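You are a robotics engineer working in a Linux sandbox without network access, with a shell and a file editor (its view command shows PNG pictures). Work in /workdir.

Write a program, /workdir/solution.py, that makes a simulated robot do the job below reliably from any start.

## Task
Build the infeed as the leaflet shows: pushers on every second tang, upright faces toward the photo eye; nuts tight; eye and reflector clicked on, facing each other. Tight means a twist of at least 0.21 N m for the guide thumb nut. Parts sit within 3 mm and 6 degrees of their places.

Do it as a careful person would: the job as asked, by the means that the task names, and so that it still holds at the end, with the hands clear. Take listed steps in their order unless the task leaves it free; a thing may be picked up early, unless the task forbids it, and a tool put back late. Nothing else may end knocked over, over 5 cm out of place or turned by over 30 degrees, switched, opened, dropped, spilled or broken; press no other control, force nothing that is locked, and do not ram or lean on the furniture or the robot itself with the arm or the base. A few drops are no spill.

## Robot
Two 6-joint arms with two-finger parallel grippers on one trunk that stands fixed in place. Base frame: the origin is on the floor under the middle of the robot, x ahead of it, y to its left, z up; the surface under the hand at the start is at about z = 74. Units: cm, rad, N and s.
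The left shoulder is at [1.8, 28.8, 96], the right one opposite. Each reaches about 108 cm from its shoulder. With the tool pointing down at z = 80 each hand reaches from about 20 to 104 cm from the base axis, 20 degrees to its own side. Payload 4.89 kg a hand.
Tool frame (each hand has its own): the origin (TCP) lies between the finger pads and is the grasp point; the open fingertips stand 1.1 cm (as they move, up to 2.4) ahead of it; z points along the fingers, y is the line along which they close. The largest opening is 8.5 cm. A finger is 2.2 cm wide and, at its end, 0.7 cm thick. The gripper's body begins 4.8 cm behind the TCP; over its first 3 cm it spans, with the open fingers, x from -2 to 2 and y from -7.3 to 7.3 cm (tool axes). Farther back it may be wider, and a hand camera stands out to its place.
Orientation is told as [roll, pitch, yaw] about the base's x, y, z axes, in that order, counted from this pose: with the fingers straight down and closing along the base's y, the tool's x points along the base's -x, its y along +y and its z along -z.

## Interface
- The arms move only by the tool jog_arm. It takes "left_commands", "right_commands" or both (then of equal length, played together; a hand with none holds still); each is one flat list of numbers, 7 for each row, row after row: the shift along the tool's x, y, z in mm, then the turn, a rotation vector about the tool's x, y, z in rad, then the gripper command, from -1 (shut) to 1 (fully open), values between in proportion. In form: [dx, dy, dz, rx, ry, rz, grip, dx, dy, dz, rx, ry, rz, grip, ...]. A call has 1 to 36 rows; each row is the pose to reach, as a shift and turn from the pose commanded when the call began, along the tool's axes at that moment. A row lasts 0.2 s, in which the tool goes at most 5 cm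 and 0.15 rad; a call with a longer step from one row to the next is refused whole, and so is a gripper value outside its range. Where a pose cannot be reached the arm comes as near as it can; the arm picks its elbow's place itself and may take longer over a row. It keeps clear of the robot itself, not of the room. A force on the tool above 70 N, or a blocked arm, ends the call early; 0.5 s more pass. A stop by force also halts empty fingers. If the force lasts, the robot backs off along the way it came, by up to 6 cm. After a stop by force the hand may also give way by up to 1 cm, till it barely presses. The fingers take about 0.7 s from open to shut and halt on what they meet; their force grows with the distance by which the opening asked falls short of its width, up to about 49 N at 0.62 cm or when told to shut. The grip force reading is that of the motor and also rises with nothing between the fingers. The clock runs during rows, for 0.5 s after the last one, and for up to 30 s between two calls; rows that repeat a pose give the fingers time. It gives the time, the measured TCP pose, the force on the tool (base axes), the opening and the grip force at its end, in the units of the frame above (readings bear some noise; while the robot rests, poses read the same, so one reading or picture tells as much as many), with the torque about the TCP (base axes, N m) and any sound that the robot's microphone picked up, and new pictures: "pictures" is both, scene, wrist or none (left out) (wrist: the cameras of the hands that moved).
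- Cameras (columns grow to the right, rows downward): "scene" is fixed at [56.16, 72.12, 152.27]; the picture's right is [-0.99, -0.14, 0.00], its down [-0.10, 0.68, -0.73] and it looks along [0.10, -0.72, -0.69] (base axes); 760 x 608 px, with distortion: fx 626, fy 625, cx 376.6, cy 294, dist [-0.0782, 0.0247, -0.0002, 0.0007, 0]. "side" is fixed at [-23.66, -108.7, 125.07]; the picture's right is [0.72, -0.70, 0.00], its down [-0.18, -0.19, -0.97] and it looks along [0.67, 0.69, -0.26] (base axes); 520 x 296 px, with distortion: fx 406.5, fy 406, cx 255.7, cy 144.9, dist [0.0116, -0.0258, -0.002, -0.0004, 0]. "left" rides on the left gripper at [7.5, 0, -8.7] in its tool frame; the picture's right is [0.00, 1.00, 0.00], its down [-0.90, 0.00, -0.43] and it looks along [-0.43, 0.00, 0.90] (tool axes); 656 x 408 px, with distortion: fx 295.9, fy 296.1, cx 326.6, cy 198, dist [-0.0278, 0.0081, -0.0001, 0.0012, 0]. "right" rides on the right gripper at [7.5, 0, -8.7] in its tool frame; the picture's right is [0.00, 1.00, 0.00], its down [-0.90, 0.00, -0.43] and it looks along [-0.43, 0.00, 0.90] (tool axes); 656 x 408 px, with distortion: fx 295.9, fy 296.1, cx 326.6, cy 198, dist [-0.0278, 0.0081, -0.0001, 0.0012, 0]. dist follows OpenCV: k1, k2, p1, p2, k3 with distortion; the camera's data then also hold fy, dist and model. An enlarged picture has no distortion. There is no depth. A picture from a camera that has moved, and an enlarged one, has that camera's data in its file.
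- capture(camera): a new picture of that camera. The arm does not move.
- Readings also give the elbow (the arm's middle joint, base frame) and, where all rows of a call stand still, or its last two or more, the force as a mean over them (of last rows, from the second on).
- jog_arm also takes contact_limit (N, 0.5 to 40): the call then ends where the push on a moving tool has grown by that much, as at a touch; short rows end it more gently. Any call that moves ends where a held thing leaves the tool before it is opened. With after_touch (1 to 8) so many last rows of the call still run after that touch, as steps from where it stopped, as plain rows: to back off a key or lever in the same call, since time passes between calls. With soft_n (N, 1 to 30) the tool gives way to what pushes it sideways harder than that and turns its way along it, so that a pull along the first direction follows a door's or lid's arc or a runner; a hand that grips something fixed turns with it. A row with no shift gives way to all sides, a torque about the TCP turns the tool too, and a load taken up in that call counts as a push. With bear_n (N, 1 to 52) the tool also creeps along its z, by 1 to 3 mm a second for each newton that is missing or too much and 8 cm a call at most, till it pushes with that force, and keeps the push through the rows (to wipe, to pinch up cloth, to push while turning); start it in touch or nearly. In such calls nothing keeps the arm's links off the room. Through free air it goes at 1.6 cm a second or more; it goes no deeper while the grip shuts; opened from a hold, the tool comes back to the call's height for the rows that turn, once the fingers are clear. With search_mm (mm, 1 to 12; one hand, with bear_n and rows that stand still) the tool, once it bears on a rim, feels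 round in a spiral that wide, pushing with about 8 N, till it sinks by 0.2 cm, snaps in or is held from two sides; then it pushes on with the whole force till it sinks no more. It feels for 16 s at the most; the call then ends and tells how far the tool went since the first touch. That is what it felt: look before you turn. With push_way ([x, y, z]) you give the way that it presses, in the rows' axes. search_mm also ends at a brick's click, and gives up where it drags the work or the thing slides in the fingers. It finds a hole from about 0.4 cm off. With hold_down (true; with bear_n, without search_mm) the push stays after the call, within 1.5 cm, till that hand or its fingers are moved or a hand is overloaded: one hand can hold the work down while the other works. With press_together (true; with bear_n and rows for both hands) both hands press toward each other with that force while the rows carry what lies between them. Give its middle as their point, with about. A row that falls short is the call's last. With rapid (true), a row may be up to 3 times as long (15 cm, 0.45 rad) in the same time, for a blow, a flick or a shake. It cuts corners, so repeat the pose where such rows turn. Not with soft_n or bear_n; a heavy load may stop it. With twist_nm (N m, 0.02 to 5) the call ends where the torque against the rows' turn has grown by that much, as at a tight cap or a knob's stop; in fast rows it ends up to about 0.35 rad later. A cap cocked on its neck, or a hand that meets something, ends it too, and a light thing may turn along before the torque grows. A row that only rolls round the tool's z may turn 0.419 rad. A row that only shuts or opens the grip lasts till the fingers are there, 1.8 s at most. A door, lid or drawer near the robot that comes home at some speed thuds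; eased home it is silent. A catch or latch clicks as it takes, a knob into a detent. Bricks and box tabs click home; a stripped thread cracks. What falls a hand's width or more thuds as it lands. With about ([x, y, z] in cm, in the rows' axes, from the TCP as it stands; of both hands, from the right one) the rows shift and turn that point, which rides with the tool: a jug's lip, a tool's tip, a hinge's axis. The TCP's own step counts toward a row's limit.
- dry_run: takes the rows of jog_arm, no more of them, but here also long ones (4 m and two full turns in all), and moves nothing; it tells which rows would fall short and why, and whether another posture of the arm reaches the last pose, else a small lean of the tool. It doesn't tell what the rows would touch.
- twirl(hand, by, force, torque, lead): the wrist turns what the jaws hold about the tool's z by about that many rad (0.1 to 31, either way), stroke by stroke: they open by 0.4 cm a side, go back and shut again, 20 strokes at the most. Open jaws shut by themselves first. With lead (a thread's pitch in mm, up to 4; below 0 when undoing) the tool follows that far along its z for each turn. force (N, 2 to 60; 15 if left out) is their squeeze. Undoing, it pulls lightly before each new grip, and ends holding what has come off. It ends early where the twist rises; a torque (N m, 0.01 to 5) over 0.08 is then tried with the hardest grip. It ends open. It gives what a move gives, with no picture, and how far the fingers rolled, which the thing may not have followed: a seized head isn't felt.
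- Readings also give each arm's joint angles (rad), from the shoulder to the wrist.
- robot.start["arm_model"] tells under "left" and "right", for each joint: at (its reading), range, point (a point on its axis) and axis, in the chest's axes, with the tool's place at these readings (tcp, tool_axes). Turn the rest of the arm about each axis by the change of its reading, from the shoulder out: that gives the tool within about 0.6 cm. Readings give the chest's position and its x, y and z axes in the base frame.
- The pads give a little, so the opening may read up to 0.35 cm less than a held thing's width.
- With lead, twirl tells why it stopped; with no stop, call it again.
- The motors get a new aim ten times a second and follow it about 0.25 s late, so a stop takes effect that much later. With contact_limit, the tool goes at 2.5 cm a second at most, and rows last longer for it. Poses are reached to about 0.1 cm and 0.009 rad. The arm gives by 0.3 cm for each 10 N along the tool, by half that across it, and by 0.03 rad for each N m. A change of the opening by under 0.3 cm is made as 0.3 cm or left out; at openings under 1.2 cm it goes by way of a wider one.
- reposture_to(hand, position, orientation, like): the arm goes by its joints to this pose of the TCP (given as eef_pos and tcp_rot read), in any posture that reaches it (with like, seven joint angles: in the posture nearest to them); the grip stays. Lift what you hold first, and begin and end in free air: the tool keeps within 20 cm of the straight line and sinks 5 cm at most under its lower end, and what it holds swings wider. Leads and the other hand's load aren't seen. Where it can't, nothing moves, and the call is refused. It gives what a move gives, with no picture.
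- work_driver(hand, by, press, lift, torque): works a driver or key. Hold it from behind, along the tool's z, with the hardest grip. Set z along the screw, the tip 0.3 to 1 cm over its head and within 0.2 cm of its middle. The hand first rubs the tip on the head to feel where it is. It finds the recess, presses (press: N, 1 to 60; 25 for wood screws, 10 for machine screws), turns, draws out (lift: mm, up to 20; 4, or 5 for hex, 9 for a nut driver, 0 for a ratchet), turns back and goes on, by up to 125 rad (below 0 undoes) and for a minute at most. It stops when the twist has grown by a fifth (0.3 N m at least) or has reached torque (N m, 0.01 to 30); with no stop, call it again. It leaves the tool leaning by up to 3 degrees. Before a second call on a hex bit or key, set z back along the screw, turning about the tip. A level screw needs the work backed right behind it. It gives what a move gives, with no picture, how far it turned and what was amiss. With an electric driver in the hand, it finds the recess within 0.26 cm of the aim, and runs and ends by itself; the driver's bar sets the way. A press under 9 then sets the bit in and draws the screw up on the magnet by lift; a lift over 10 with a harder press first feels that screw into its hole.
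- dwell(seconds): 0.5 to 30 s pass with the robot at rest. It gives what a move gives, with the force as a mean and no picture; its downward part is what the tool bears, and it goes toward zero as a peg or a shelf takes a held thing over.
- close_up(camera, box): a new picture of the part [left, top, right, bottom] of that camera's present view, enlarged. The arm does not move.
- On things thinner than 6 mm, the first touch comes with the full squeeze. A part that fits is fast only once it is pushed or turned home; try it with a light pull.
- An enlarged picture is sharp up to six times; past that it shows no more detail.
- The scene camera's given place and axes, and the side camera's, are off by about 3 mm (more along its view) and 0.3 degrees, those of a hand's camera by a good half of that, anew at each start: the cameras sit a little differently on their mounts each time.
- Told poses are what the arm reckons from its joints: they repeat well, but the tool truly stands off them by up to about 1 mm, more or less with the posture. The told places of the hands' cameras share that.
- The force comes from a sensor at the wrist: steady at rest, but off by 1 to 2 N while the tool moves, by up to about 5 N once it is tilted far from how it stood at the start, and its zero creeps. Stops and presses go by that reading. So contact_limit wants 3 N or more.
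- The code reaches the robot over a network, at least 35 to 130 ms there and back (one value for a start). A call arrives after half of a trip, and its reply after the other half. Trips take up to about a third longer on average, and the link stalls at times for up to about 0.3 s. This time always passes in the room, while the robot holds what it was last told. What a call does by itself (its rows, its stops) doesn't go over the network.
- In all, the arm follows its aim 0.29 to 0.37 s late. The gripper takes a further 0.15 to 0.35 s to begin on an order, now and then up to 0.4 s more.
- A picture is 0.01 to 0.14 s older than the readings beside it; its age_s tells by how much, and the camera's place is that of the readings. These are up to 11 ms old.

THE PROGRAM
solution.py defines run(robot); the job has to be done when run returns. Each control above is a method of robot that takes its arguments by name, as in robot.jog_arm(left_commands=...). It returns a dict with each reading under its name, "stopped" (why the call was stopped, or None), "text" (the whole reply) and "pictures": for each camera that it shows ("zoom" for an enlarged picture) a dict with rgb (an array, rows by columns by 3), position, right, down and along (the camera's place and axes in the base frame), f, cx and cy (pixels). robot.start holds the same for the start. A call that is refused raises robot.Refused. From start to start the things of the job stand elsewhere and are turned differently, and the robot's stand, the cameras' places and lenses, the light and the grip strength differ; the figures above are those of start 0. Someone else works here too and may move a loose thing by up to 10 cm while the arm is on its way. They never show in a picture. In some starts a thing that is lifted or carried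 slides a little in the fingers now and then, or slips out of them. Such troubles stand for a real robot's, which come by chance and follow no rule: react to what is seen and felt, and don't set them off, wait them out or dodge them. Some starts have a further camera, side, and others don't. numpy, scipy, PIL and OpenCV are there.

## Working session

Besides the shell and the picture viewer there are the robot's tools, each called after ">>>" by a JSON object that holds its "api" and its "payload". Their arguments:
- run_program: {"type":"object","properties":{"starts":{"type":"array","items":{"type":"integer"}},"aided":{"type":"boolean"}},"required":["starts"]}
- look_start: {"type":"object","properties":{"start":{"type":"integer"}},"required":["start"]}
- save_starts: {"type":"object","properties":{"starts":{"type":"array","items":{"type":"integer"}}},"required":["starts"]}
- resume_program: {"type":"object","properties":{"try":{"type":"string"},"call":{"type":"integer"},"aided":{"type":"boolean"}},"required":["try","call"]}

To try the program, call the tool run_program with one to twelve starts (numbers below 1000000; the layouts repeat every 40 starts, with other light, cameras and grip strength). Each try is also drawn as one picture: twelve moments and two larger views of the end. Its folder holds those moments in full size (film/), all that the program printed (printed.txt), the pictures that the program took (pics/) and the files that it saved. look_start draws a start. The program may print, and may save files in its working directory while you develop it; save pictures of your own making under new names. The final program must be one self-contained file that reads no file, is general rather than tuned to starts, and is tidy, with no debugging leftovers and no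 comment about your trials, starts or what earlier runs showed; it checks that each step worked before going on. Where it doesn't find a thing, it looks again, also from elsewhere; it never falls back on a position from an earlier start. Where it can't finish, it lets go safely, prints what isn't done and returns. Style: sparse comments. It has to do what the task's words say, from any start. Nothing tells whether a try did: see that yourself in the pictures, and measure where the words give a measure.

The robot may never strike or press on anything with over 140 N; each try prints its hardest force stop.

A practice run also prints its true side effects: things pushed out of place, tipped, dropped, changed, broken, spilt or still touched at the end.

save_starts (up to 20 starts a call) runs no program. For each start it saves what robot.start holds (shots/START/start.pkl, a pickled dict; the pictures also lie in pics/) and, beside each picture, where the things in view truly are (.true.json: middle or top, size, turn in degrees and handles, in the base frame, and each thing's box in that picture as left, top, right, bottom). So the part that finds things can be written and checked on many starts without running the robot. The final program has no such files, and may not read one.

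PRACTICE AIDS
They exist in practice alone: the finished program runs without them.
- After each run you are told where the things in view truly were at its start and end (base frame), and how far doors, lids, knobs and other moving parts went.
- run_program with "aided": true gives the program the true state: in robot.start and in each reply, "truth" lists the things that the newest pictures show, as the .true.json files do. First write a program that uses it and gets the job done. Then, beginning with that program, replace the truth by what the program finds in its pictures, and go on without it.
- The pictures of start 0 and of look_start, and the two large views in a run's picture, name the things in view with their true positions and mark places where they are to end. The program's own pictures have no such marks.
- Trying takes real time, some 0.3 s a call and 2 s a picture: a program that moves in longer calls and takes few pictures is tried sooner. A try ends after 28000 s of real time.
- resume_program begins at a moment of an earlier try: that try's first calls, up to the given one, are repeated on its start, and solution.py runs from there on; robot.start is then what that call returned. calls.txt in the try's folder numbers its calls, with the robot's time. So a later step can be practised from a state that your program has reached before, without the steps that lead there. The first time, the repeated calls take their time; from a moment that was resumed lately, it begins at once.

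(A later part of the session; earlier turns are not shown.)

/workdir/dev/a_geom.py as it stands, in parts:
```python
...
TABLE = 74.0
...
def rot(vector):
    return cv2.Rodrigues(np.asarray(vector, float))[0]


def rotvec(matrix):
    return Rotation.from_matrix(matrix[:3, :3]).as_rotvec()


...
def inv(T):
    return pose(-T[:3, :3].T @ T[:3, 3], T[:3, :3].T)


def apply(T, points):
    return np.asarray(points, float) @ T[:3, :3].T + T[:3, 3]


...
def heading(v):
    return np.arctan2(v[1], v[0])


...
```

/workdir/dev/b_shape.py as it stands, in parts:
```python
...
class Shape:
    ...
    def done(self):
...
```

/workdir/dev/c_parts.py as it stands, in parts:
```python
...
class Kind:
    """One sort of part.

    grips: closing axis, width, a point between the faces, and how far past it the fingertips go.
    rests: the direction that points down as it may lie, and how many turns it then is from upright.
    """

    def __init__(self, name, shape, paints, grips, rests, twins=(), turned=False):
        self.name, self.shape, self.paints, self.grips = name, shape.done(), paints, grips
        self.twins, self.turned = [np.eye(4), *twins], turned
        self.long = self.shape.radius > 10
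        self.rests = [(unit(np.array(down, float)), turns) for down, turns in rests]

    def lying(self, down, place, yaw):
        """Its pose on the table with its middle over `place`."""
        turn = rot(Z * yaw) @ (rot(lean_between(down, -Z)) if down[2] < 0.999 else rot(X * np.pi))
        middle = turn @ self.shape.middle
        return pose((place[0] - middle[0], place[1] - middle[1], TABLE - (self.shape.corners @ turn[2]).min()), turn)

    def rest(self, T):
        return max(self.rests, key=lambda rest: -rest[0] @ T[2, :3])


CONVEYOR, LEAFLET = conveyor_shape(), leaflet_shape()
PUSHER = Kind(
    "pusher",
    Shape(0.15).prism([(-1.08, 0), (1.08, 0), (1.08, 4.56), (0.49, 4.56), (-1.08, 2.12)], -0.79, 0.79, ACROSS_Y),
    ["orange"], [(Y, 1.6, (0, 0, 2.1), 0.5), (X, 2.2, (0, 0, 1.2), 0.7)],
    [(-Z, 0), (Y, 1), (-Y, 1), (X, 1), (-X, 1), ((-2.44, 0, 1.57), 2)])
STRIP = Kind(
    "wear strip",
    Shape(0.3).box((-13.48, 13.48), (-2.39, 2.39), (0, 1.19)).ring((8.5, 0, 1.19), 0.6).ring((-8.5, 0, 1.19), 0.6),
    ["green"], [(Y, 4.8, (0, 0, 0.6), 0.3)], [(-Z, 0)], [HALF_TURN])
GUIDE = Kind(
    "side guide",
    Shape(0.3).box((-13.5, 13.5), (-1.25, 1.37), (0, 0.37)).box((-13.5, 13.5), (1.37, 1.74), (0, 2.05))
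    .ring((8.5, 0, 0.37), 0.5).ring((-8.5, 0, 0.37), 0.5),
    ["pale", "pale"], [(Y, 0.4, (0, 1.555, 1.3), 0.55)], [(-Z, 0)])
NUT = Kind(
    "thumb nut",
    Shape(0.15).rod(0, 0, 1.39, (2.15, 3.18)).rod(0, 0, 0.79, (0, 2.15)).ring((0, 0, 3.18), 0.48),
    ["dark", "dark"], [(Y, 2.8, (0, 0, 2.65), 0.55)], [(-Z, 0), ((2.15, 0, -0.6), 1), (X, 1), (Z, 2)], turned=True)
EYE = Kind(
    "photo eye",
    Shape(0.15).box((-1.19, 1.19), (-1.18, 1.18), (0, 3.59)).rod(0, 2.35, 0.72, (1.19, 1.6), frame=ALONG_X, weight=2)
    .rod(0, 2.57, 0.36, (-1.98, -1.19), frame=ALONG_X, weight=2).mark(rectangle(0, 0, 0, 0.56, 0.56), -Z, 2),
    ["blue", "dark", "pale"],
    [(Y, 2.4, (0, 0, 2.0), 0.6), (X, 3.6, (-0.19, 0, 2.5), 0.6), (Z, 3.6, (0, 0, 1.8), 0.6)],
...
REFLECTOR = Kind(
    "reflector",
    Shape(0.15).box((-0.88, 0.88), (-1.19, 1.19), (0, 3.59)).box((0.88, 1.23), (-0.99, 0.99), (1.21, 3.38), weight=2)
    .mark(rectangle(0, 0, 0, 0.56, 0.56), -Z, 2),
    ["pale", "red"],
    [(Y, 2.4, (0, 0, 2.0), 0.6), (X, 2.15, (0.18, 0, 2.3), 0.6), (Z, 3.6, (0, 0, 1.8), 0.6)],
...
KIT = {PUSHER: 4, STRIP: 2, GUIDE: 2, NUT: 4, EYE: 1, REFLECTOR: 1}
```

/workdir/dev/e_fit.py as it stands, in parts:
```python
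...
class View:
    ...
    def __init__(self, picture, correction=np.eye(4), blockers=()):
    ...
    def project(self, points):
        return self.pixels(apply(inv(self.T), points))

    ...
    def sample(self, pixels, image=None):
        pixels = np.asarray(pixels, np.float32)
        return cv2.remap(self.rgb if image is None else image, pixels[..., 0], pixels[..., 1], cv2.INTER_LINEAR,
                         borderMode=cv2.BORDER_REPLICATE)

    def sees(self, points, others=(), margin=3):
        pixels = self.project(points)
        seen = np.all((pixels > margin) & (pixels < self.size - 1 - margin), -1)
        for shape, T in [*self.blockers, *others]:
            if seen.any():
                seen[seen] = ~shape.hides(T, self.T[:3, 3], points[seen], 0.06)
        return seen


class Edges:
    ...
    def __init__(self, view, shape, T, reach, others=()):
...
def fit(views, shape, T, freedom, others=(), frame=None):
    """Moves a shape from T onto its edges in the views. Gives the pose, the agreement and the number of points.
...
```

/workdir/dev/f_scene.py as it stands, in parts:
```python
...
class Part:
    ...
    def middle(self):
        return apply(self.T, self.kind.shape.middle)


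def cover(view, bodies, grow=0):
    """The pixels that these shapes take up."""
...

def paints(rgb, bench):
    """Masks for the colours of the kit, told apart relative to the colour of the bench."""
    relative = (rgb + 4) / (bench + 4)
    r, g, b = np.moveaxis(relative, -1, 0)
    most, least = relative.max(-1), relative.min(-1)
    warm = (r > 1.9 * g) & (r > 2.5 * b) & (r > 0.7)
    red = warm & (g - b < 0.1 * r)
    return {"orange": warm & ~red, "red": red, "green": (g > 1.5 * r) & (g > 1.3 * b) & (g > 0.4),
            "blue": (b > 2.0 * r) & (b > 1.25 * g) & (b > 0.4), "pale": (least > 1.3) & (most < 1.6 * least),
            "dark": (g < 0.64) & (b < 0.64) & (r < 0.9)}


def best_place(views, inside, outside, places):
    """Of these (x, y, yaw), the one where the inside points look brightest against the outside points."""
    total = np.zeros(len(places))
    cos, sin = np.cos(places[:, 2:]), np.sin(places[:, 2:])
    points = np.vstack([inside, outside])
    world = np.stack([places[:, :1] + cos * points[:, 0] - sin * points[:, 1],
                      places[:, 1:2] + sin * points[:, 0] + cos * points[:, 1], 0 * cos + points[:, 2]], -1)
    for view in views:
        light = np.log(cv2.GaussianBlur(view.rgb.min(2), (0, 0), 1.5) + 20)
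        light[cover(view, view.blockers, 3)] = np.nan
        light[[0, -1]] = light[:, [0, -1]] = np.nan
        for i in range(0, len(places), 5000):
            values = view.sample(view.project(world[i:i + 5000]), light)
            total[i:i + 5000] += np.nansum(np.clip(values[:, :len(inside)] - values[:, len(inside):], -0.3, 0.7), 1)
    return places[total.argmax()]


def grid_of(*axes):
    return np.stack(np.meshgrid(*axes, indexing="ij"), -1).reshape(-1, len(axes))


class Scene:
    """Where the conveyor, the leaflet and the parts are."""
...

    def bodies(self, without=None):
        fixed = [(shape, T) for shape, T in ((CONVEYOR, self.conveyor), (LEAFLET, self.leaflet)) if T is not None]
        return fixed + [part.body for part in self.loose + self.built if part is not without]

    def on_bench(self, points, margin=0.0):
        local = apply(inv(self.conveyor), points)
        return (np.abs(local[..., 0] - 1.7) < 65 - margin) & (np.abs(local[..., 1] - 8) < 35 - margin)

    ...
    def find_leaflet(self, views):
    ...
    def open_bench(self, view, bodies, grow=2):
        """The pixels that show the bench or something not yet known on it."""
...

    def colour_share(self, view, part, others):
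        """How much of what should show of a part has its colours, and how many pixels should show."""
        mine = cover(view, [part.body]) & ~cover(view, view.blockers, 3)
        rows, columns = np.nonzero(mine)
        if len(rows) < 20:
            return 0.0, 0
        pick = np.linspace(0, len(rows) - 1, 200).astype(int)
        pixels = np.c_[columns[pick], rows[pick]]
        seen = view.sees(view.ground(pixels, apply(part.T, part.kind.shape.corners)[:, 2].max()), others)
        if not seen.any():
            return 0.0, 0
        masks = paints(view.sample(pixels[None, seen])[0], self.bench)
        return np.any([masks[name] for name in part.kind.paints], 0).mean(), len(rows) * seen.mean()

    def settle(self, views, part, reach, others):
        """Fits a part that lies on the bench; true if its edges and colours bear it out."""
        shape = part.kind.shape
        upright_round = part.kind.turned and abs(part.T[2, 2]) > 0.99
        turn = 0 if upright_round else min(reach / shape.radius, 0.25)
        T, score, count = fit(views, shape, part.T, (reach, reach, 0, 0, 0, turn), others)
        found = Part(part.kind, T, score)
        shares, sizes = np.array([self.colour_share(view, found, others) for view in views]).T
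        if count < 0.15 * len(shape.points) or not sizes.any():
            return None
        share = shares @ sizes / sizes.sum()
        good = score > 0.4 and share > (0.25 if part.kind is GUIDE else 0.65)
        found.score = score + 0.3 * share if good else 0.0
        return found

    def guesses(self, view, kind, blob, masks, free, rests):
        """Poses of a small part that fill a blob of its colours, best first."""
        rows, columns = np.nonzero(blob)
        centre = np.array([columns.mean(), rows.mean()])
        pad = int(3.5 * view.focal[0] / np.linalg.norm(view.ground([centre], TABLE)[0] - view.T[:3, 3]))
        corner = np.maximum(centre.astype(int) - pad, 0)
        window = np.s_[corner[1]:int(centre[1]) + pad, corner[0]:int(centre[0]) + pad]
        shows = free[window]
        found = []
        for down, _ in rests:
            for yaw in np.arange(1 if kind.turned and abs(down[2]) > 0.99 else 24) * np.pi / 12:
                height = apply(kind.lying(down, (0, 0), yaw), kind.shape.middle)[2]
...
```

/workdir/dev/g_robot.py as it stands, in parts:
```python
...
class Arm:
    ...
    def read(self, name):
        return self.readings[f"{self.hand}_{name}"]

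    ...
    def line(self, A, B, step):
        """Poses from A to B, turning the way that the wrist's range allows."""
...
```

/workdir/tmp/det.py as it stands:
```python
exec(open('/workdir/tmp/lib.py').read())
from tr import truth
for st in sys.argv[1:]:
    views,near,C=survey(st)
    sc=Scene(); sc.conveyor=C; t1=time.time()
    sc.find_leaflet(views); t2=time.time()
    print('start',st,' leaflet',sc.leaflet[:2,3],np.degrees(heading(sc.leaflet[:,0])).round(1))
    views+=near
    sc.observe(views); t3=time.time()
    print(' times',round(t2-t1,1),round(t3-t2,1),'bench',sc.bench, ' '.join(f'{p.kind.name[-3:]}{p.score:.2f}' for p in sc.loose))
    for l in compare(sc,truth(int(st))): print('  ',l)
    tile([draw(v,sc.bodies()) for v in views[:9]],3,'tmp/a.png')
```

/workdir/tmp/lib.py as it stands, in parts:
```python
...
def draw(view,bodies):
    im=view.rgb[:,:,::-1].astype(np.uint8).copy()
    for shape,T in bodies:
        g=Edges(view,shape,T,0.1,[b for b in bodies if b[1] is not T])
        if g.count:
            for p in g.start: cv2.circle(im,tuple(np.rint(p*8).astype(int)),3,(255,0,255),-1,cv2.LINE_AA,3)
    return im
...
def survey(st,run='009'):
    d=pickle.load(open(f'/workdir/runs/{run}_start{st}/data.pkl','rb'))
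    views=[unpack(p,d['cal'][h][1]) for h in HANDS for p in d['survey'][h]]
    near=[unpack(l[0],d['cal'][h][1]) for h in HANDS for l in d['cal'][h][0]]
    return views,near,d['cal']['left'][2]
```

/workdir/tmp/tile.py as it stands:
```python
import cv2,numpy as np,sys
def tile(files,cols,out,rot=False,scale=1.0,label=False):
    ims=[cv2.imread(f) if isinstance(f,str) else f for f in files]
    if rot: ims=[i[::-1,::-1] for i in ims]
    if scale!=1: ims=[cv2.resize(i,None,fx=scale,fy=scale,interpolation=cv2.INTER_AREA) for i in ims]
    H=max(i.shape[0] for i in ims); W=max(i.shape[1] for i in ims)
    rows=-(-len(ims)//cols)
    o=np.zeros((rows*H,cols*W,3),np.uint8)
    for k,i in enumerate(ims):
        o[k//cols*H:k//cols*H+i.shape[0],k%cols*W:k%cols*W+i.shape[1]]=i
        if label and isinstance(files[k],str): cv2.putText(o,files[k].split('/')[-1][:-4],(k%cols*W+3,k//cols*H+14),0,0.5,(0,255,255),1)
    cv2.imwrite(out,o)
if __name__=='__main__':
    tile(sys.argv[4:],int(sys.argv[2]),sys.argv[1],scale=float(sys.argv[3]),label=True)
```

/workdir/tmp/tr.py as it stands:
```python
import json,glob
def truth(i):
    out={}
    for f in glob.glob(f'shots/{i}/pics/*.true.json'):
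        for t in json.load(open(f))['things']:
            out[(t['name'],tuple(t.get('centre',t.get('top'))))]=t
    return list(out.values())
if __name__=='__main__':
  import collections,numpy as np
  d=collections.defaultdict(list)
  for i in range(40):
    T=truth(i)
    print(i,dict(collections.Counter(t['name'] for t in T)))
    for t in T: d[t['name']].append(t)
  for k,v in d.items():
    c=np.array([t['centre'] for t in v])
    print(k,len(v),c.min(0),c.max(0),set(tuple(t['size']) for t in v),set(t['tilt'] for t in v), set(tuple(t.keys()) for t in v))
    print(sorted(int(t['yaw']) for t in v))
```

```bash
cd /workdir && cat > tmp/crop.py <<'E'
exec(open('/workdir/tmp/lib.py').read())
# args: start,x,y ...
ims=[]
for a in sys.argv[1:]:
    st,x,y=a.split(','); views,near,C=survey(st); P=np.array([[float(x),float(y),75.6]])
    vs=sorted([v for v in views+near if v.sees(P,margin=12)[0]],key=lambda v:np.linalg.norm(v.T[:3,3]-P[0]))[:6]
    for k in range(6):
        if k>=len(vs): ims.append(np.zeros((240,240,3),np.uint8)); continue
        v=vs[k]; c=v.project(P)[0]
        im=cv2.resize(cv2.getRectSubPix(v.rgb[:,:,::-1].astype(np.uint8),(60,60),tuple(map(float,c))),None,fx=4,fy=4,interpolation=cv2.INTER_CUBIC)
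        cv2.putText(im,a+str(v.rgb[int(c[1]),int(c[0])].astype(int)),(2,12),0,0.4,(0,255,255),1); ims.append(im)
tile(ims,6,'tmp/a.png')
E
python tmp/crop.py 16,52.1,-9.3 16,55.6,-34.1 16,82.6,-32.6 9,68.9,-3.5 5,80.3,9 5,90.6,-16.2
```

```text
(no output)
```

View /workdir/tmp/a.png

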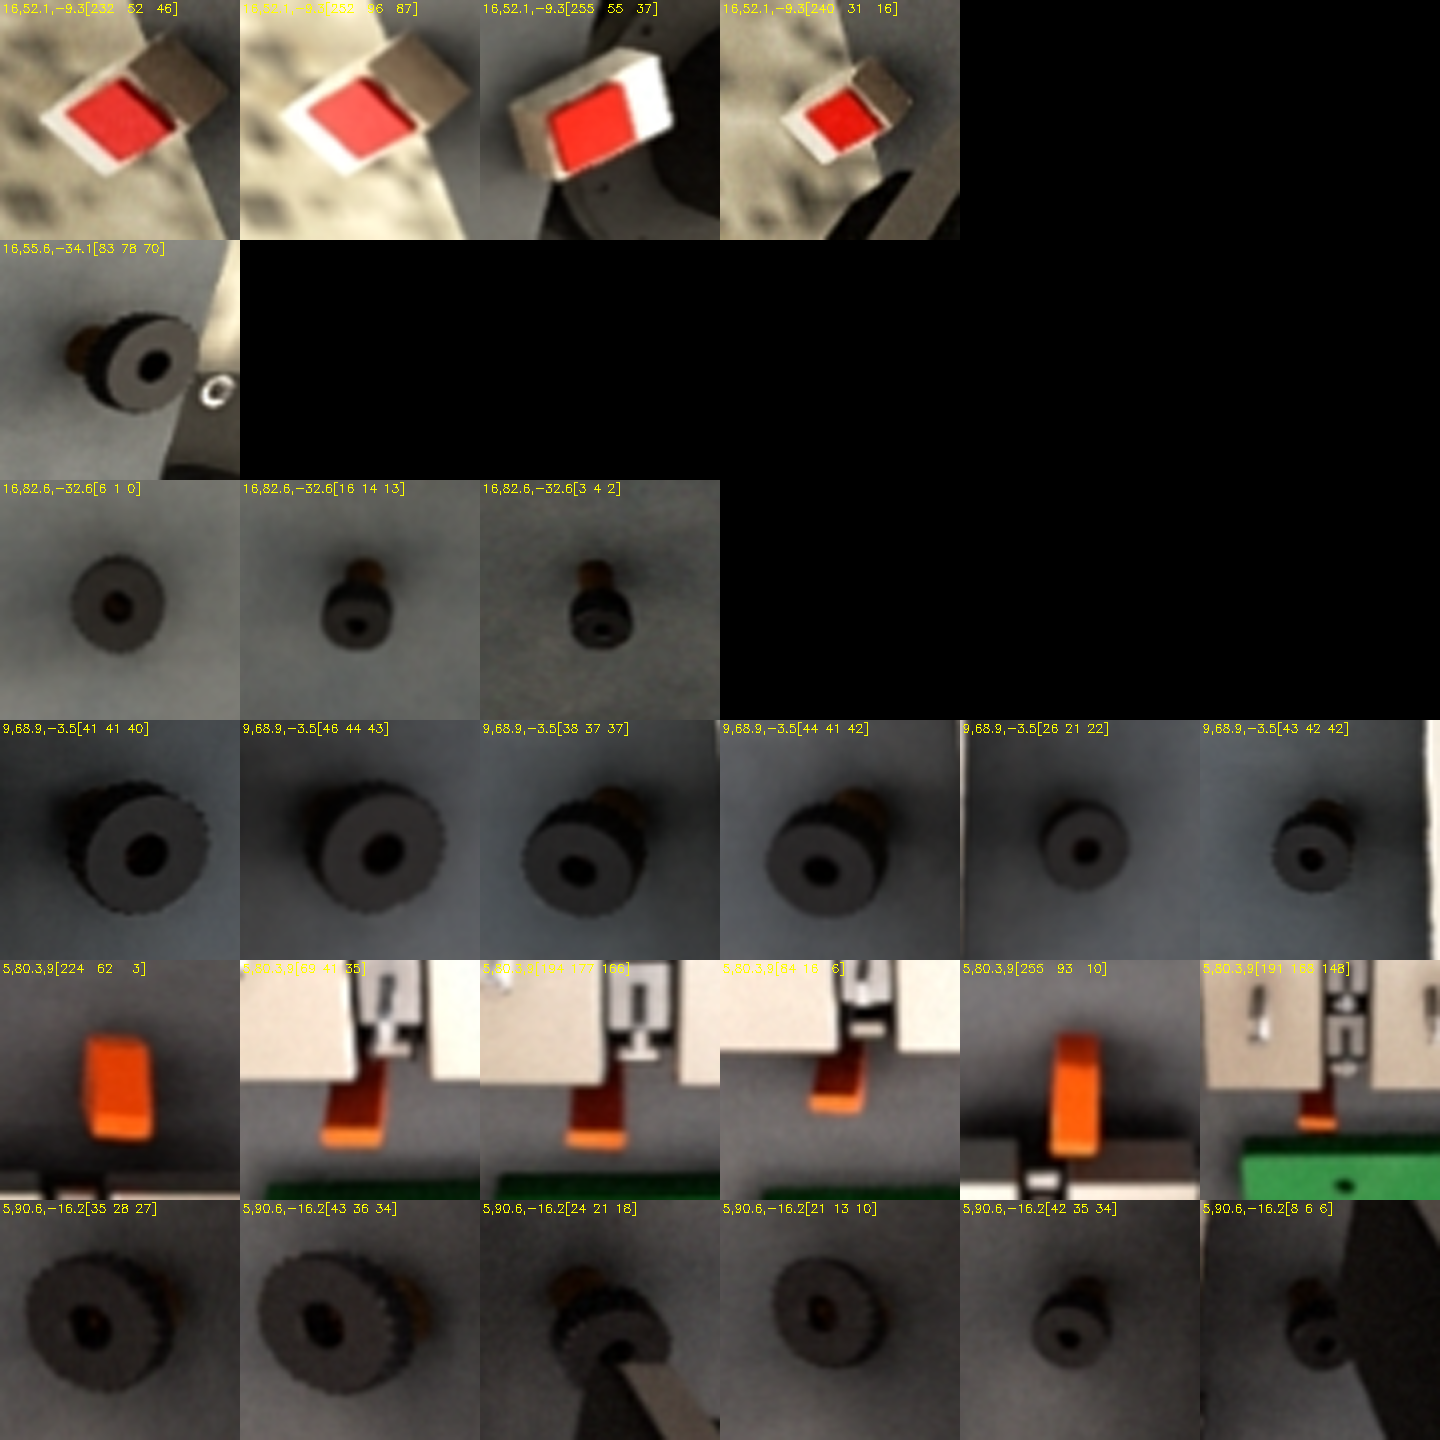

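```bash
cd /workdir && cat > tmp/ortho.py <<'E'
exec(open('/workdir/tmp/lib.py').read())
ims=[]
for st in sys.argv[1:]:
    views,near,C=survey(st)
    xs,ys=np.arange(-40,55,0.15),np.arange(-75,75,0.15)
    g=grid_of(xs+C[0,3],ys+C[1,3],[TABLE]).reshape(len(xs),len(ys),3)
    out=np.zeros((len(xs),len(ys),3),np.float32); best=np.full(out.shape[:2],1e9)
    for v in views:
        free=~cover(v,v.blockers,4); free[[0,-1]]=0; free[:,[0,-1]]=0
        px=v.project(g); ok=v.sample(px,free.astype(np.float32))>0.9
        d=np.linalg.norm(g-v.T[:3,3],axis=2); m=ok&(d<best); best[m]=d[m]; out[m]=v.sample(px)[m]
    im=out[:,:,::-1].astype(np.uint8).copy()
    for x in range(-40,55,10):
        r=int((x+40)/.15); cv2.line(im,(0,r),(1000,r),(0,255,255),1); cv2.putText(im,str(x),(2,r+12),0,.4,(0,255,255))
    for y in range(-70,75,10):
        c=int((y+75)/.15); cv2.line(im,(c,0),(c,700),(0,255,255),1); cv2.putText(im,str(y),(c+2,30),0,.4,(0,255,255))
    ims.append(im)
tile(ims,2,'tmp/a.png')
E
python tmp/ortho.py 16 25 6 19
```

```text
(no output)
```

View /workdir/tmp/a.png

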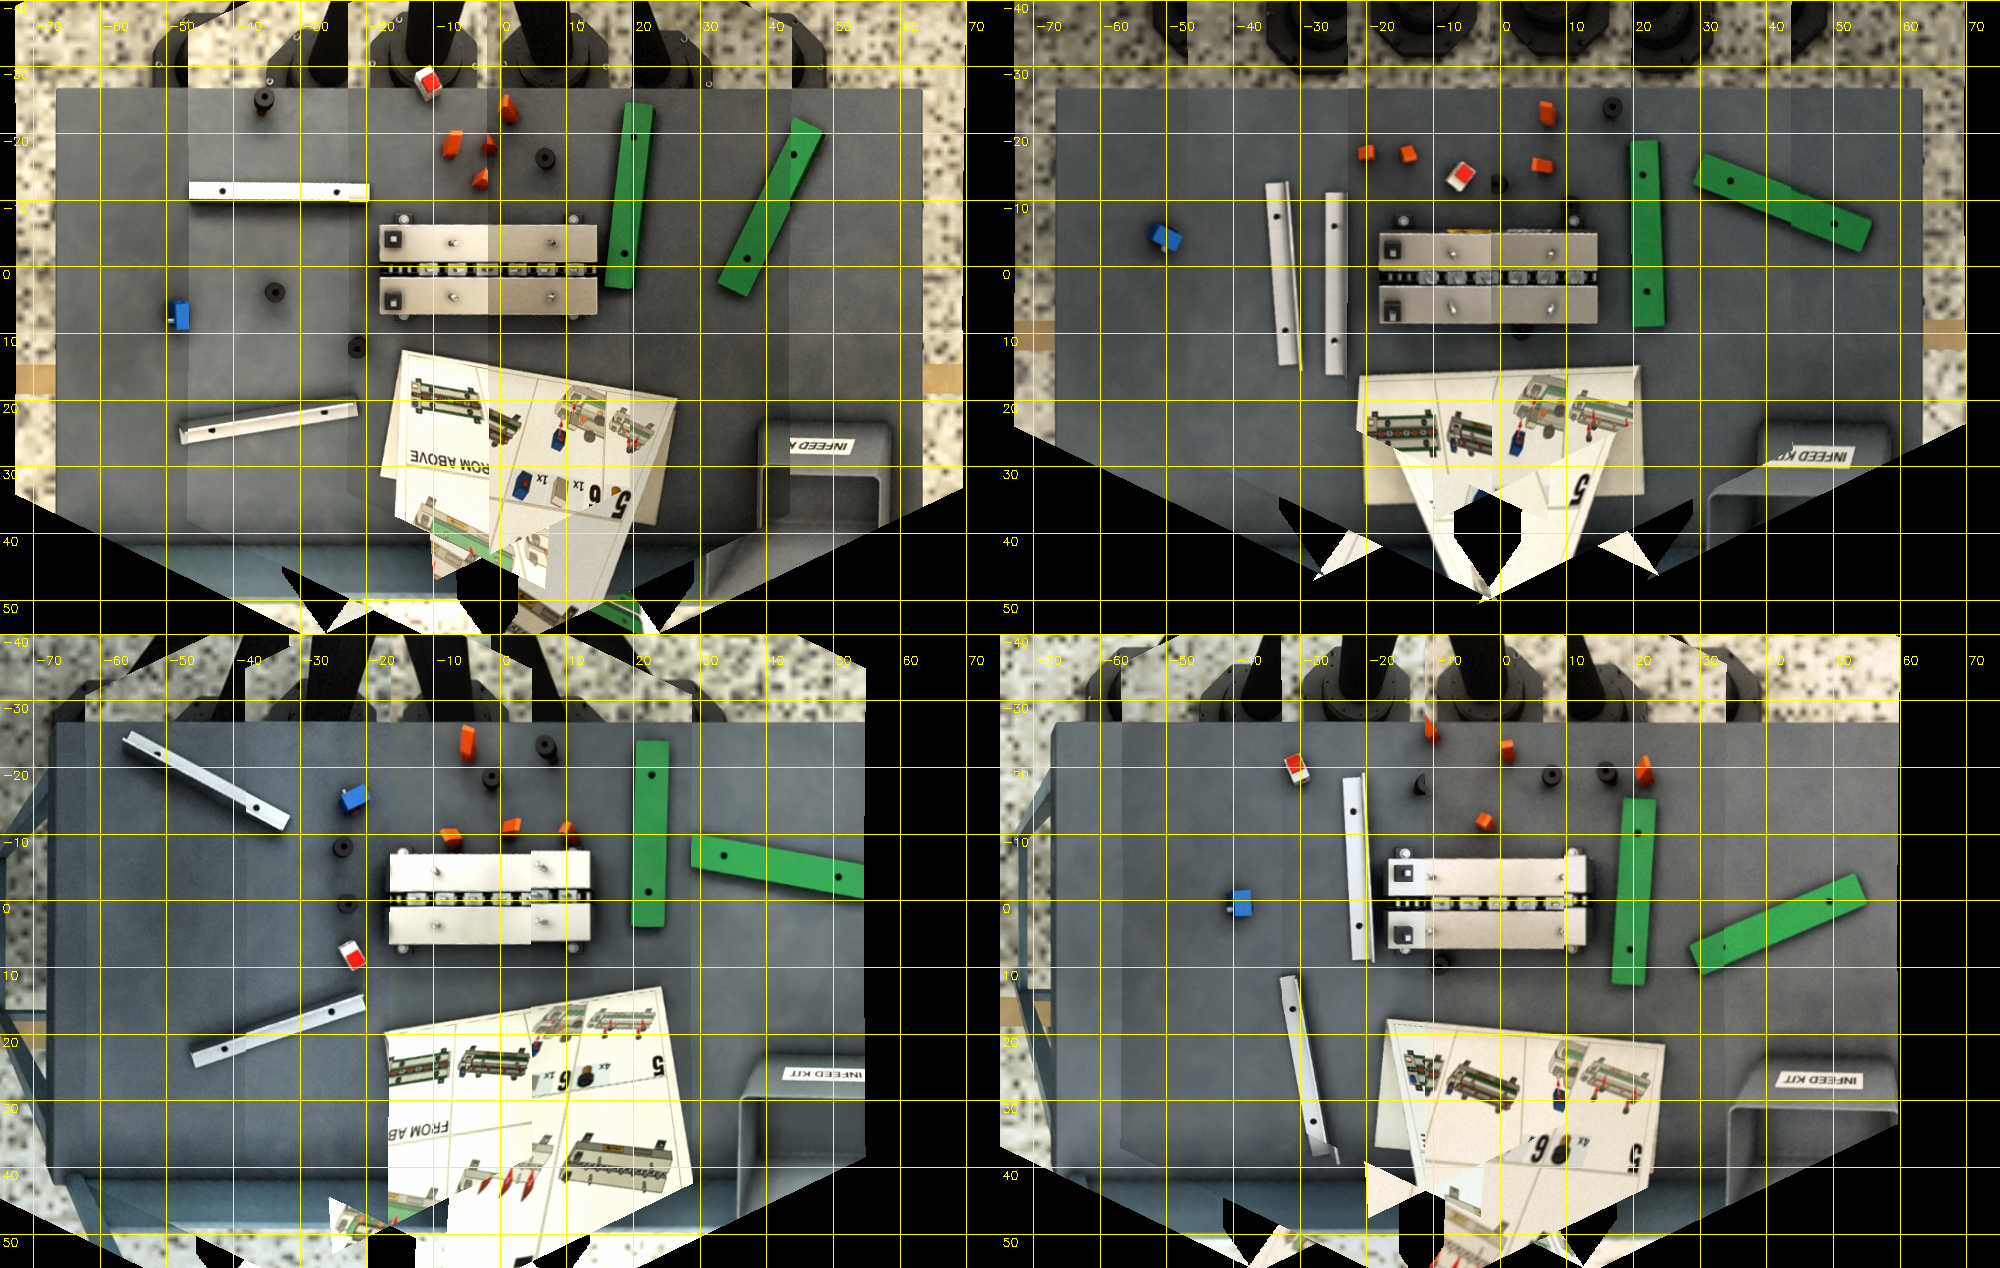

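```bash
cd /workdir && python - <<'E'
s=open('dev/e_fit.py').read()
s=s.replace("""        pixels = self.project(points)
        seen = np.all((pixels > margin) & (pixels < self.size - 1 - margin), -1)
""","""        local = apply(inv(self.T), points)
        pixels = self.pixels(local)
        seen = np.all((pixels > margin) & (pixels < self.size - 1 - margin), -1) & (local[..., 2] > 2)
""")
open('dev/e_fit.py','w').write(s)

s=open('dev/c_parts.py').read()
s=s.replace('''    def __init__(self, name, shape, paints, grips, rests, twins=(), turned=False):
        self.name, self.shape, self.paints, self.grips = name, shape.done(), paints, grips
''','''    def __init__(self, name, shape, paint, painted, grips, rests, twins=(), turned=False):
        self.name, self.shape, self.paint, self.painted, self.grips = name, shape.done(), paint, painted, grips
''')
s=s.replace('''    grips: closing axis''','''    paint, painted: its telling colour, and which of its solids have it.
    grips: closing axis''')
s=s.replace('["orange"],','"warm", [0],').replace('["green"],','"green", [0],').replace('["pale", "pale"],','"pale", [0, 1],').replace('["dark", "dark"],','"dark", [0, 1],').replace('["blue", "dark", "pale"],','"blue", [0],').replace('["pale", "red"],','"warm", [1],')
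open('dev/c_parts.py','w').write(s)

s=open('dev/f_scene.py').read()
a=s.index("def paints("); b=s.index("def best_place(")
s=s[:a]+'''def painted_pixels(view, kind, T, corner, size):
    """Within a window of the picture, where a part shows its telling colour."""
    mask = np.zeros(size, np.uint8)
    solids = [apply(T, solid) for solid in kind.shape.solids]
    for i in np.argsort([-np.linalg.norm(solid.mean(0) - view.T[:3, 3]) for solid in solids]):
        outline = np.rint((view.project(solids[i]) - corner) * 4).astype(np.int32)
        cv2.fillConvexPoly(mask, cv2.convexHull(outline), int(i in kind.painted), shift=2)
    return mask > 0


def has_paint(name, rgb, bench):
    """Tells the colours of the kit apart, relative to the colour of the bench."""
    relative = (rgb + 4) / (bench + 4)
    r, g, b = np.moveaxis(relative, -1, 0)
    most, least = np.maximum(np.maximum(r, g), b), np.minimum(np.minimum(r, g), b)
    if name == "warm":
        return (r > 1.9 * g) & (r > 2.2 * b) & (r > 0.45)
    if name == "green":
        return (g > 1.5 * r) & (g > 1.3 * b) & (g > 0.2)
    if name == "blue":
        return (b > 2.0 * r) & (b > 1.25 * g) & (b > 0.3)
    if name == "pale":
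        return (least > 1.3) & (most < 1.6 * least)
    return np.maximum(g, b) < (0.6 if name == "black" else 1.1)


def disc(radius):
    return cv2.getStructuringElement(cv2.MORPH_ELLIPSE, (2 * int(radius) + 1,) * 2)


'''+s[b:]
a=s.index("    def colour_share(")
s=s[:a]+'''    def colour_share(self, view, part, others):
        """How much of a part's coloured faces has that colour in a picture, and how many pixels should show it."""
        rows, columns = np.nonzero(painted_pixels(view, part.kind, part.T, 0, view.size[::-1]))
        if len(rows) < 20:
            return 0.0, 0
        pick = np.linspace(0, len(rows) - 1, 200).astype(int)
        pixels = np.c_[columns[pick], rows[pick]]
        seen = view.sees(view.ground(pixels, part.middle[2]), others)
        if not seen.any():
            return 0.0, 0
        return has_paint(part.kind.paint, view.sample(pixels[None, seen])[0], self.bench).mean(), len(rows) * seen.mean()

    def nearest_views(self, views, part, others, share=0.25):
        spots = apply(part.T, part.kind.shape.corners * 0.5 + part.kind.shape.middle * 0.5)
        if part.kind.long:
            spots = apply(part.T, part.kind.shape.points[::9])
        views = [view for view in views if view.sees(spots, others).mean() > share]
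        return sorted(views, key=lambda view: np.linalg.norm(view.T[:3, 3] - part.middle) / view.focal[0])[:4]

    def settle(self, views, part, reach, others):
        """Fits a part that lies on something level. Its score is 0 unless edges and colour bear it out."""
        kind = part.kind
        turn = 0 if kind.turned and abs(part.T[2, 2]) > 0.99 else min(reach / kind.shape.radius, 0.25)
        T, score, count = fit(views, kind.shape, part.T, (reach, reach, 0, 0, 0, turn), others)
        found = Part(kind, T)
        if count > 0.1 * len(kind.shape.points):
            shares, sizes = np.array([self.colour_share(view, found, others) for view in views]).T
            share = shares @ sizes / max(sizes.sum(), 1)
            if score > 0.4 and share > (0.3 if kind is GUIDE else 0.7):
                found.score = score + 0.3 * share
        return found

    def admit(self, part):
        """Lists a part unless a better one takes up its place."""
        rivals = [other for other in self.loose if np.linalg.norm(other.middle - part.middle) < 1.8]
        if part.score > max([0.6] + [other.score for other in rivals]):
            self.loose = [other for other in self.loose if other not in rivals] + [part]

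    def guesses(self, view, kind, blob, free, rests):
        """Poses of a small part that fill a blob of its colour, best first."""
        rows, columns = np.nonzero(blob)
        centre = np.array([columns.mean(), rows.mean()])
        pad = int(4 * view.focal[0] / np.linalg.norm(view.ground([centre], TABLE)[0] - view.T[:3, 3]))
        corner = np.maximum(centre.astype(int) - pad, 0)
        window = np.s_[corner[1]:int(centre[1]) + pad, corner[0]:int(centre[0]) + pad]
        found = []
        for down, _ in rests:
            for yaw in np.arange(1 if kind.turned and abs(down[2]) > 0.99 else 24) * np.pi / 12:
                height, aim = apply(kind.lying(down, (0, 0), yaw), kind.shape.middle)[2], centre
                for _ in range(3):
                    T = kind.lying(down, view.ground([aim], height)[0], yaw)
                    shown = painted_pixels(view, kind, T, corner, free[window].shape) & free[window]
                    if not shown.any():
                        break
                    aim = aim + centre - corner - np.argwhere(shown).mean(0)[::-1]
                else:
                    found.append((np.sum(shown & blob[window]) / np.sum(shown | blob[window]), T))
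        return [T for overlap, T in sorted(found, key=lambda guess: -guess[0]) if overlap > 0.55]

    def blobs(self, views, paint):
        """Patches of a colour that a small part on the bench might make, largest first."""
        found = []
        for view in views:
            free = ~cover(view, view.blockers, 4) & ~cover(view, self.bodies(sure=True), 1)
            mask = has_paint(paint, cv2.GaussianBlur(view.rgb, (0, 0), 0.7), self.bench) & free
            scale = view.focal[0] / (view.T[2, 3] - TABLE)
            mask = cv2.morphologyEx(mask.astype(np.uint8), cv2.MORPH_OPEN, disc((0.5 if paint == "black" else 0.2) * scale))
            count, labels, stats, centres = cv2.connectedComponentsWithStats(mask)
            for i in range(1, count):
                spot = view.ground([centres[i]], TABLE + 2)[0]
                ray = spot - view.T[:3, 3]
                area = stats[i, 4] * (ray @ view.T[:3, 2]) ** 3 / np.linalg.norm(ray) / view.focal[0] ** 2
                if 1.2 < area < 22 and self.on_bench(spot, -3):
                    found.append((stats[i, 4], view, labels == i, free, spot))
        return [blob[1:] for blob in sorted(found, key=lambda blob: -blob[0])]

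    def find_small(self, views, paint, kinds, fallen=False):
        for view, blob, free, spot in self.blobs(views, paint):
            for kind in kinds:
                if np.sum(blob & cover(view, self.bodies(sure=True))) > 0.5 * blob.sum():
                    break
                tried = []
                for T in self.guesses(view, kind, blob, free, kind.rests[:None if fallen else 1 + (kind is EYE)]):
                    if len(tried) < 4 + 4 * fallen and all(np.linalg.norm(rotvec(inv(T) @ U)) > 0.4 for U in tried):
                        tried.append(T)
                        others = self.bodies(away_from=spot)
                        near = self.nearest_views(views, Part(kind, T), others)
                        self.admit(self.settle(near, Part(kind, T), 0.35, others))

    def find_nuts(self, views):
        """An upright nut shows a black hole in an even, dark ring."""
        cell = 0.15
        xs, ys = np.arange(-29, 36, cell) + self.conveyor[0, 3], np.arange(-68, 65, cell) + self.conveyor[1, 3]
        plane = grid_of(xs, ys, [TABLE + 3.18]).reshape(len(xs), len(ys), 3)
        ring = disc(7) - np.pad(disc(4), 3)
        spots = []
        for view in views:
            grey = (view.rgb / self.bench).mean(2).astype(np.float32)
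            grey[cover(view, view.blockers, 4) | cover(view, self.bodies(sure=True))] = 9
            grey[[0, -1]] = grey[:, [0, -1]] = 9
            level = np.log(cv2.GaussianBlur(view.sample(view.project(plane), grey), (0, 0), 0.7) + 0.05)
            depth = (cv2.erode(level, ring) - level) * (cv2.dilate(level, ring) < 0.3)
            peaks = np.argwhere((depth > 0.3) & (depth >= cv2.dilate(depth, disc(8))))
            spots += [(depth[i, j], plane[i, j]) for i, j in peaks]
        tried = []
        for _, spot in sorted(spots, key=lambda spot: -spot[0])[:30]:
            if all(np.linalg.norm(spot - other) > 0.8 for other in tried):
                tried.append(spot)
                part, others = Part(NUT, NUT.lying(-Z, spot, 0)), self.bodies(away_from=spot)
                self.admit(self.settle(self.nearest_views(views, part, others), part, 0.3, others))

    def find_long(self, views, kind):
        cell = 0.4
        xs, ys = np.arange(-30, 46, cell) + self.conveyor[0, 3], np.arange(-70, 70, cell) + self.conveyor[1, 3]
        ground = grid_of(xs, ys, [TABLE + 1.0]).reshape(len(xs), len(ys), 3)
        votes, looks = np.zeros((2, len(xs), len(ys)), np.float32)
        for view in views:
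            free = self.open_bench(view, self.bodies())
            free[[0, -1]] = free[:, [0, -1]] = False
            pixels = view.project(ground)
            looks += view.sample(pixels, free.astype(np.float32))
            votes += view.sample(pixels, (free & has_paint(kind.paint, view.rgb, self.bench)).astype(np.float32))
        evidence = (votes - 0.3 * looks) / np.maximum(looks, 1)
        half_width = np.ptp(kind.shape.corners[:, 1]) / 2
        offsets = grid_of(np.arange(-40, 41) * cell, np.arange(-40, 41) * cell).reshape(81, 81, 2)
        yaws = np.arange(60) * np.pi / 60
        for _ in range(4):
            if np.sum(evidence > 0.2) * cell ** 2 < 15 or not self.lacks(kind):
                return
            scores = []
            for yaw in yaws:
                along, across = np.abs(np.moveaxis(offsets @ rot(Z * yaw)[:2, :2], -1, 0))
                inside = (along < 13.5) & (across < half_width)
                rim = (along < 15) & (across < half_width + 0.8) & ~inside
                scores.append(cv2.filter2D(evidence, -1, ((inside - 0.6 * rim) / inside.sum()).astype(np.float32)))
            k, i, j = np.unravel_index(np.argmax(scores), (len(yaws), len(xs), len(ys)))
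            if scores[k][i, j] < 0.17:
                return
            others = self.bodies()
            for flip in (0, np.pi)[:3 - len(kind.twins)]:
                part = Part(kind, kind.lying(-Z, ground[i, j], yaws[k] + flip))
                self.admit(self.settle(self.nearest_views(views, part, others), part, 1.5, others))
            along, across = np.abs(np.moveaxis((ground - ground[i, j]) @ rot(Z * yaws[k]), -1, 0))[:2]
            evidence[(along < 14.5) & (across < half_width + 0.7)] = 0

    def lacks(self, kind):
        return sum(part.kind is kind and part.score > 0.72 for part in self.loose + self.built) < KIT[kind]

    def observe(self, views):
        """Brings the list of loose parts up to date with wide pictures."""
        bare = [view.rgb[self.open_bench(view, self.bodies())][::7] for view in views]
        if sum(map(len, bare)) > 500:
            self.bench = np.median(np.vstack(bare), 0)
        for part in list(self.loose):
            others = self.bodies(part)
            near = self.nearest_views(views, part, others, 0.7)
            if near:
                self.loose.remove(part)
                self.admit(self.settle(near, part, 0.4, others))
        self.find_small(views, "blue", [EYE])
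        self.find_small(views, "warm", [PUSHER, REFLECTOR])
        self.find_long(views, STRIP)
        self.find_long(views, GUIDE)
        self.find_nuts(views)
        for kind, count in KIT.items():
            ranked = sorted((part for part in self.loose if part.kind is kind), key=lambda part: -part.score)
            for part in ranked[count - sum(part.kind is kind for part in self.built):]:
                self.loose.remove(part)


'''
s=s.replace('''    def bodies(self, without=None):
        fixed = [(shape, T) for shape, T in ((CONVEYOR, self.conveyor), (LEAFLET, self.leaflet)) if T is not None]
        return fixed + [part.body for part in self.loose + self.built if part is not without]
''','''    def bodies(self, without=None, sure=False, away_from=None):
        fixed = [(shape, T) for shape, T in ((CONVEYOR, self.conveyor), (LEAFLET, self.leaflet)) if T is not None]
        loose = [part for part in self.loose if (not sure or part.score > 0.88 or part.kind.long)
                 and (away_from is None or np.linalg.norm((part.middle - away_from)[:2]) > 2.2)]
        return fixed + [part.body for part in loose + self.built if part is not without]
''')
open('dev/f_scene.py','w').write(s)
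E
export OMP_NUM_THREADS=1; (python tmp/det.py 25 19 16 9 13 > tmp/o1 &  python tmp/det.py 5 6 27 32 17 >tmp/o2; wait); cat tmp/o1 tmp/o2
```

```text
start 25  leaflet [113.8    1.93] -88.0
 times 0.4 4.5 bench [70. 74. 72.] eye1.00 her1.10 her1.07 her0.97 tor1.08 her0.97 rip1.05 rip1.05 ide1.01 ide0.83 nut1.06 nut1.03 nut1.05 nut0.86
start 19  leaflet [107.85  14.61] -95.4
 times 0.3 4.5 bench [93. 98. 97.] eye1.02 her1.04 her1.06 her1.03 her1.12 tor0.96 rip1.13 rip1.05 ide0.92 ide0.91 nut1.05 nut1.11 nut1.03 nut1.11
start 16  leaflet [104.2    5.96] -100.0
 times 0.4 4.9 bench [91. 91. 82.] eye0.99 her1.06 her1.09 her1.10 her1.13 rip1.20 rip1.16 ide0.90 ide1.00 nut1.14 nut1.12 nut1.09 nut1.17
   MISS reflector [52.1, -9.3]
start 9  leaflet [107.34   0.91] -95.0
 times 0.4 4.3 bench [84. 89. 90.] eye1.03 her1.01 her0.93 her1.01 her1.06 tor0.95 rip1.08 rip1.02 ide1.01 ide0.78 nut1.09 nut1.05 nut1.02 nut1.05
start 13  leaflet [95.59 14.36] -85.1
 times 0.4 5.9 bench [87. 92. 92.] eye0.86 her0.93 her1.01 her1.06 tor0.98 her1.05 rip1.16 rip0.96 ide1.04 ide0.85 nut1.02 nut1.02 nut1.03 nut1.07
start 5  leaflet [107.69 -11.64] -86.6
 times 0.4 5.2 bench [103. 100.  96.] eye0.97 her1.03 her0.97 her0.99 her0.93 tor0.89 rip1.03 rip1.07 ide0.80 ide1.01 nut1.10 nut1.06 nut1.04 nut1.06
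start 6  leaflet [99.41 21.54] -80.6
 times 0.3 4.7 bench [79. 89. 90.] eye0.97 her1.01 her1.01 her1.10 her1.03 tor0.99 rip1.15 rip1.07 ide0.84 ide0.80 nut1.03 nut1.04 nut1.06 nut1.04
start 27  leaflet [105.68  23.7 ] -89.8
 times 0.3 4.2 bench [97. 93. 85.] eye0.96 her0.97 her1.09 her1.01 her0.98 tor0.96 rip1.02 rip1.14 ide1.07 ide0.89 nut1.11 nut0.89 nut1.06 nut1.12
start 32  leaflet [104.56  11.9 ] -87.6
 times 0.3 4.5 bench [89. 90. 93.] eye0.90 her1.00 her1.03 her1.02 tor0.92 her1.02 rip0.98 rip1.03 ide0.78 ide0.85 nut1.07 nut1.00 nut1.11 nut1.00
start 17  leaflet [105.47  13.54] -100.5
 times 0.4 4.2 bench [72. 81. 87.] eye1.08 her1.07 her0.96 her1.03 tor1.04 her0.99 rip1.14 rip1.09 ide1.00 ide0.74 nut1.08 nut1.08 nut0.91 nut1.07
   BAD side guide [84.5, -28.3] e1.0 a-0 s0.74 up1.0
```

```bash
cd /workdir && cat > tmp/d2.py <<'E'
exec(open('/workdir/tmp/lib.py').read())
views,near,C=survey(16); sc=Scene(); sc.conveyor=C; sc.find_leaflet(views); views+=near; sc.observe(views)
ims=[]
for view,blob,free,spot in sc.blobs(views,'warm'):
    g=sc.guesses(view,REFLECTOR,blob,free,REFLECTOR.rests[:1]); print(spot,blob.sum(),len(g))
    for T in g[:6]:
        o=sc.bodies(); nv=sc.nearest_views(views,Part(REFLECTOR,T),o)
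        print(len(nv),np.degrees(heading(T[:3,2])).round(),Part(REFLECTOR,T).middle,fit(nv,REFLECTOR.shape,T,(.35,.35,0,0,0,.15),o)[1:],sc.settle(nv,Part(REFLECTOR,T),.35,o).score)
views,near,C=survey(17); sc=Scene(); sc.conveyor=C; sc.find_leaflet(views); views+=near; sc.observe(views)
p=[p for p in sc.loose if p.kind is GUIDE][-1]; print(p.middle, heading(p.T[:,0]))
tile([cv2.resize(draw(v,[p.body]),None,fx=1.4,fy=1.4) for v in sc.nearest_views(views,p,[])],2,'tmp/a.png')
E
python tmp/d2.py
```

```text
[52.59 -9.12 76.  ] 319 24
4 -150.0 [52.99 -8.87 75.06] (np.float64(0.5332699111187723), 836) 0.0
4 -60.0 [52.29 -8.65 75.06] (np.float64(0.4831798117336007), 759) 0.0
4 120.0 [52.8  -9.53 75.06] (np.float64(0.5335452099437702), 766) 0.0
4 30.0 [52.14 -9.37 75.06] (np.float64(0.7417952350587106), 695) 0.0
4 -135.0 [52.92 -8.75 75.06] (np.float64(0.5300248974727185), 766) 0.0
4 45.0 [52.23 -9.46 75.06] (np.float64(0.7353451732400277), 625) 0.0
[52.61 -8.97 76.  ] 308 24
4 -150.0 [52.99 -8.78 75.06] (np.float64(0.5373336283754372), 832) 0.0
4 -60.0 [52.29 -8.59 75.06] (np.float64(0.4803223637030812), 760) 0.0
4 30.0 [52.08 -9.3  75.06] (np.float64(0.7390845154574541), 692) 0.0
4 -135.0 [52.87 -8.7  75.06] (np.float64(0.5298070976478132), 765) 0.0
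4 120.0 [52.79 -9.48 75.06] (np.float64(0.5344774081239976), 766) 0.0
4 135.0 [52.87 -9.4  75.06] (np.float64(0.5003452081323155), 710) 0.0
[52.71 -8.88 76.  ] 240 24
4 -150.0 [53.09 -8.66 75.06] (np.float64(0.5353909186945942), 832) 0.0
4 -135.0 [53.   -8.61 75.06] (np.float64(0.5316574938865377), 766) 0.0
4 30.0 [52.21 -9.17 75.06] (np.float64(0.7398102757086389), 698) 0.0
4 45.0 [52.29 -9.31 75.06] (np.float64(0.7390930400310791), 623) 0.0
4 135.0 [53.01 -9.32 75.06] (np.float64(0.5066389327388539), 709) 0.0
4 120.0 [52.9  -9.37 75.06] (np.float64(0.534123598009133), 766) 0.0
[52.39 -8.69 76.  ] 101 24
4 -75.0 [52.41 -8.76 75.06] (np.float64(0.4821292816867601), 765) 0.0
4 -60.0 [52.24 -8.83 75.06] (np.float64(0.4827801405445009), 758) 0.0
4 105.0 [52.63 -9.55 75.06] (np.float64(0.5308182938377951), 758) 0.0
4 15.0 [52.02 -9.26 75.06] (np.float64(0.7313528953983003), 694) 0.0
4 -90.0 [52.48 -8.76 75.06] (np.float64(0.33446441365633667), 737) 0.0
4 30.0 [52.07 -9.34 75.06] (np.float64(0.739400806568645), 695) 0.0
[ 85.47 -28.56  75.03] 3.0003268549292264
```

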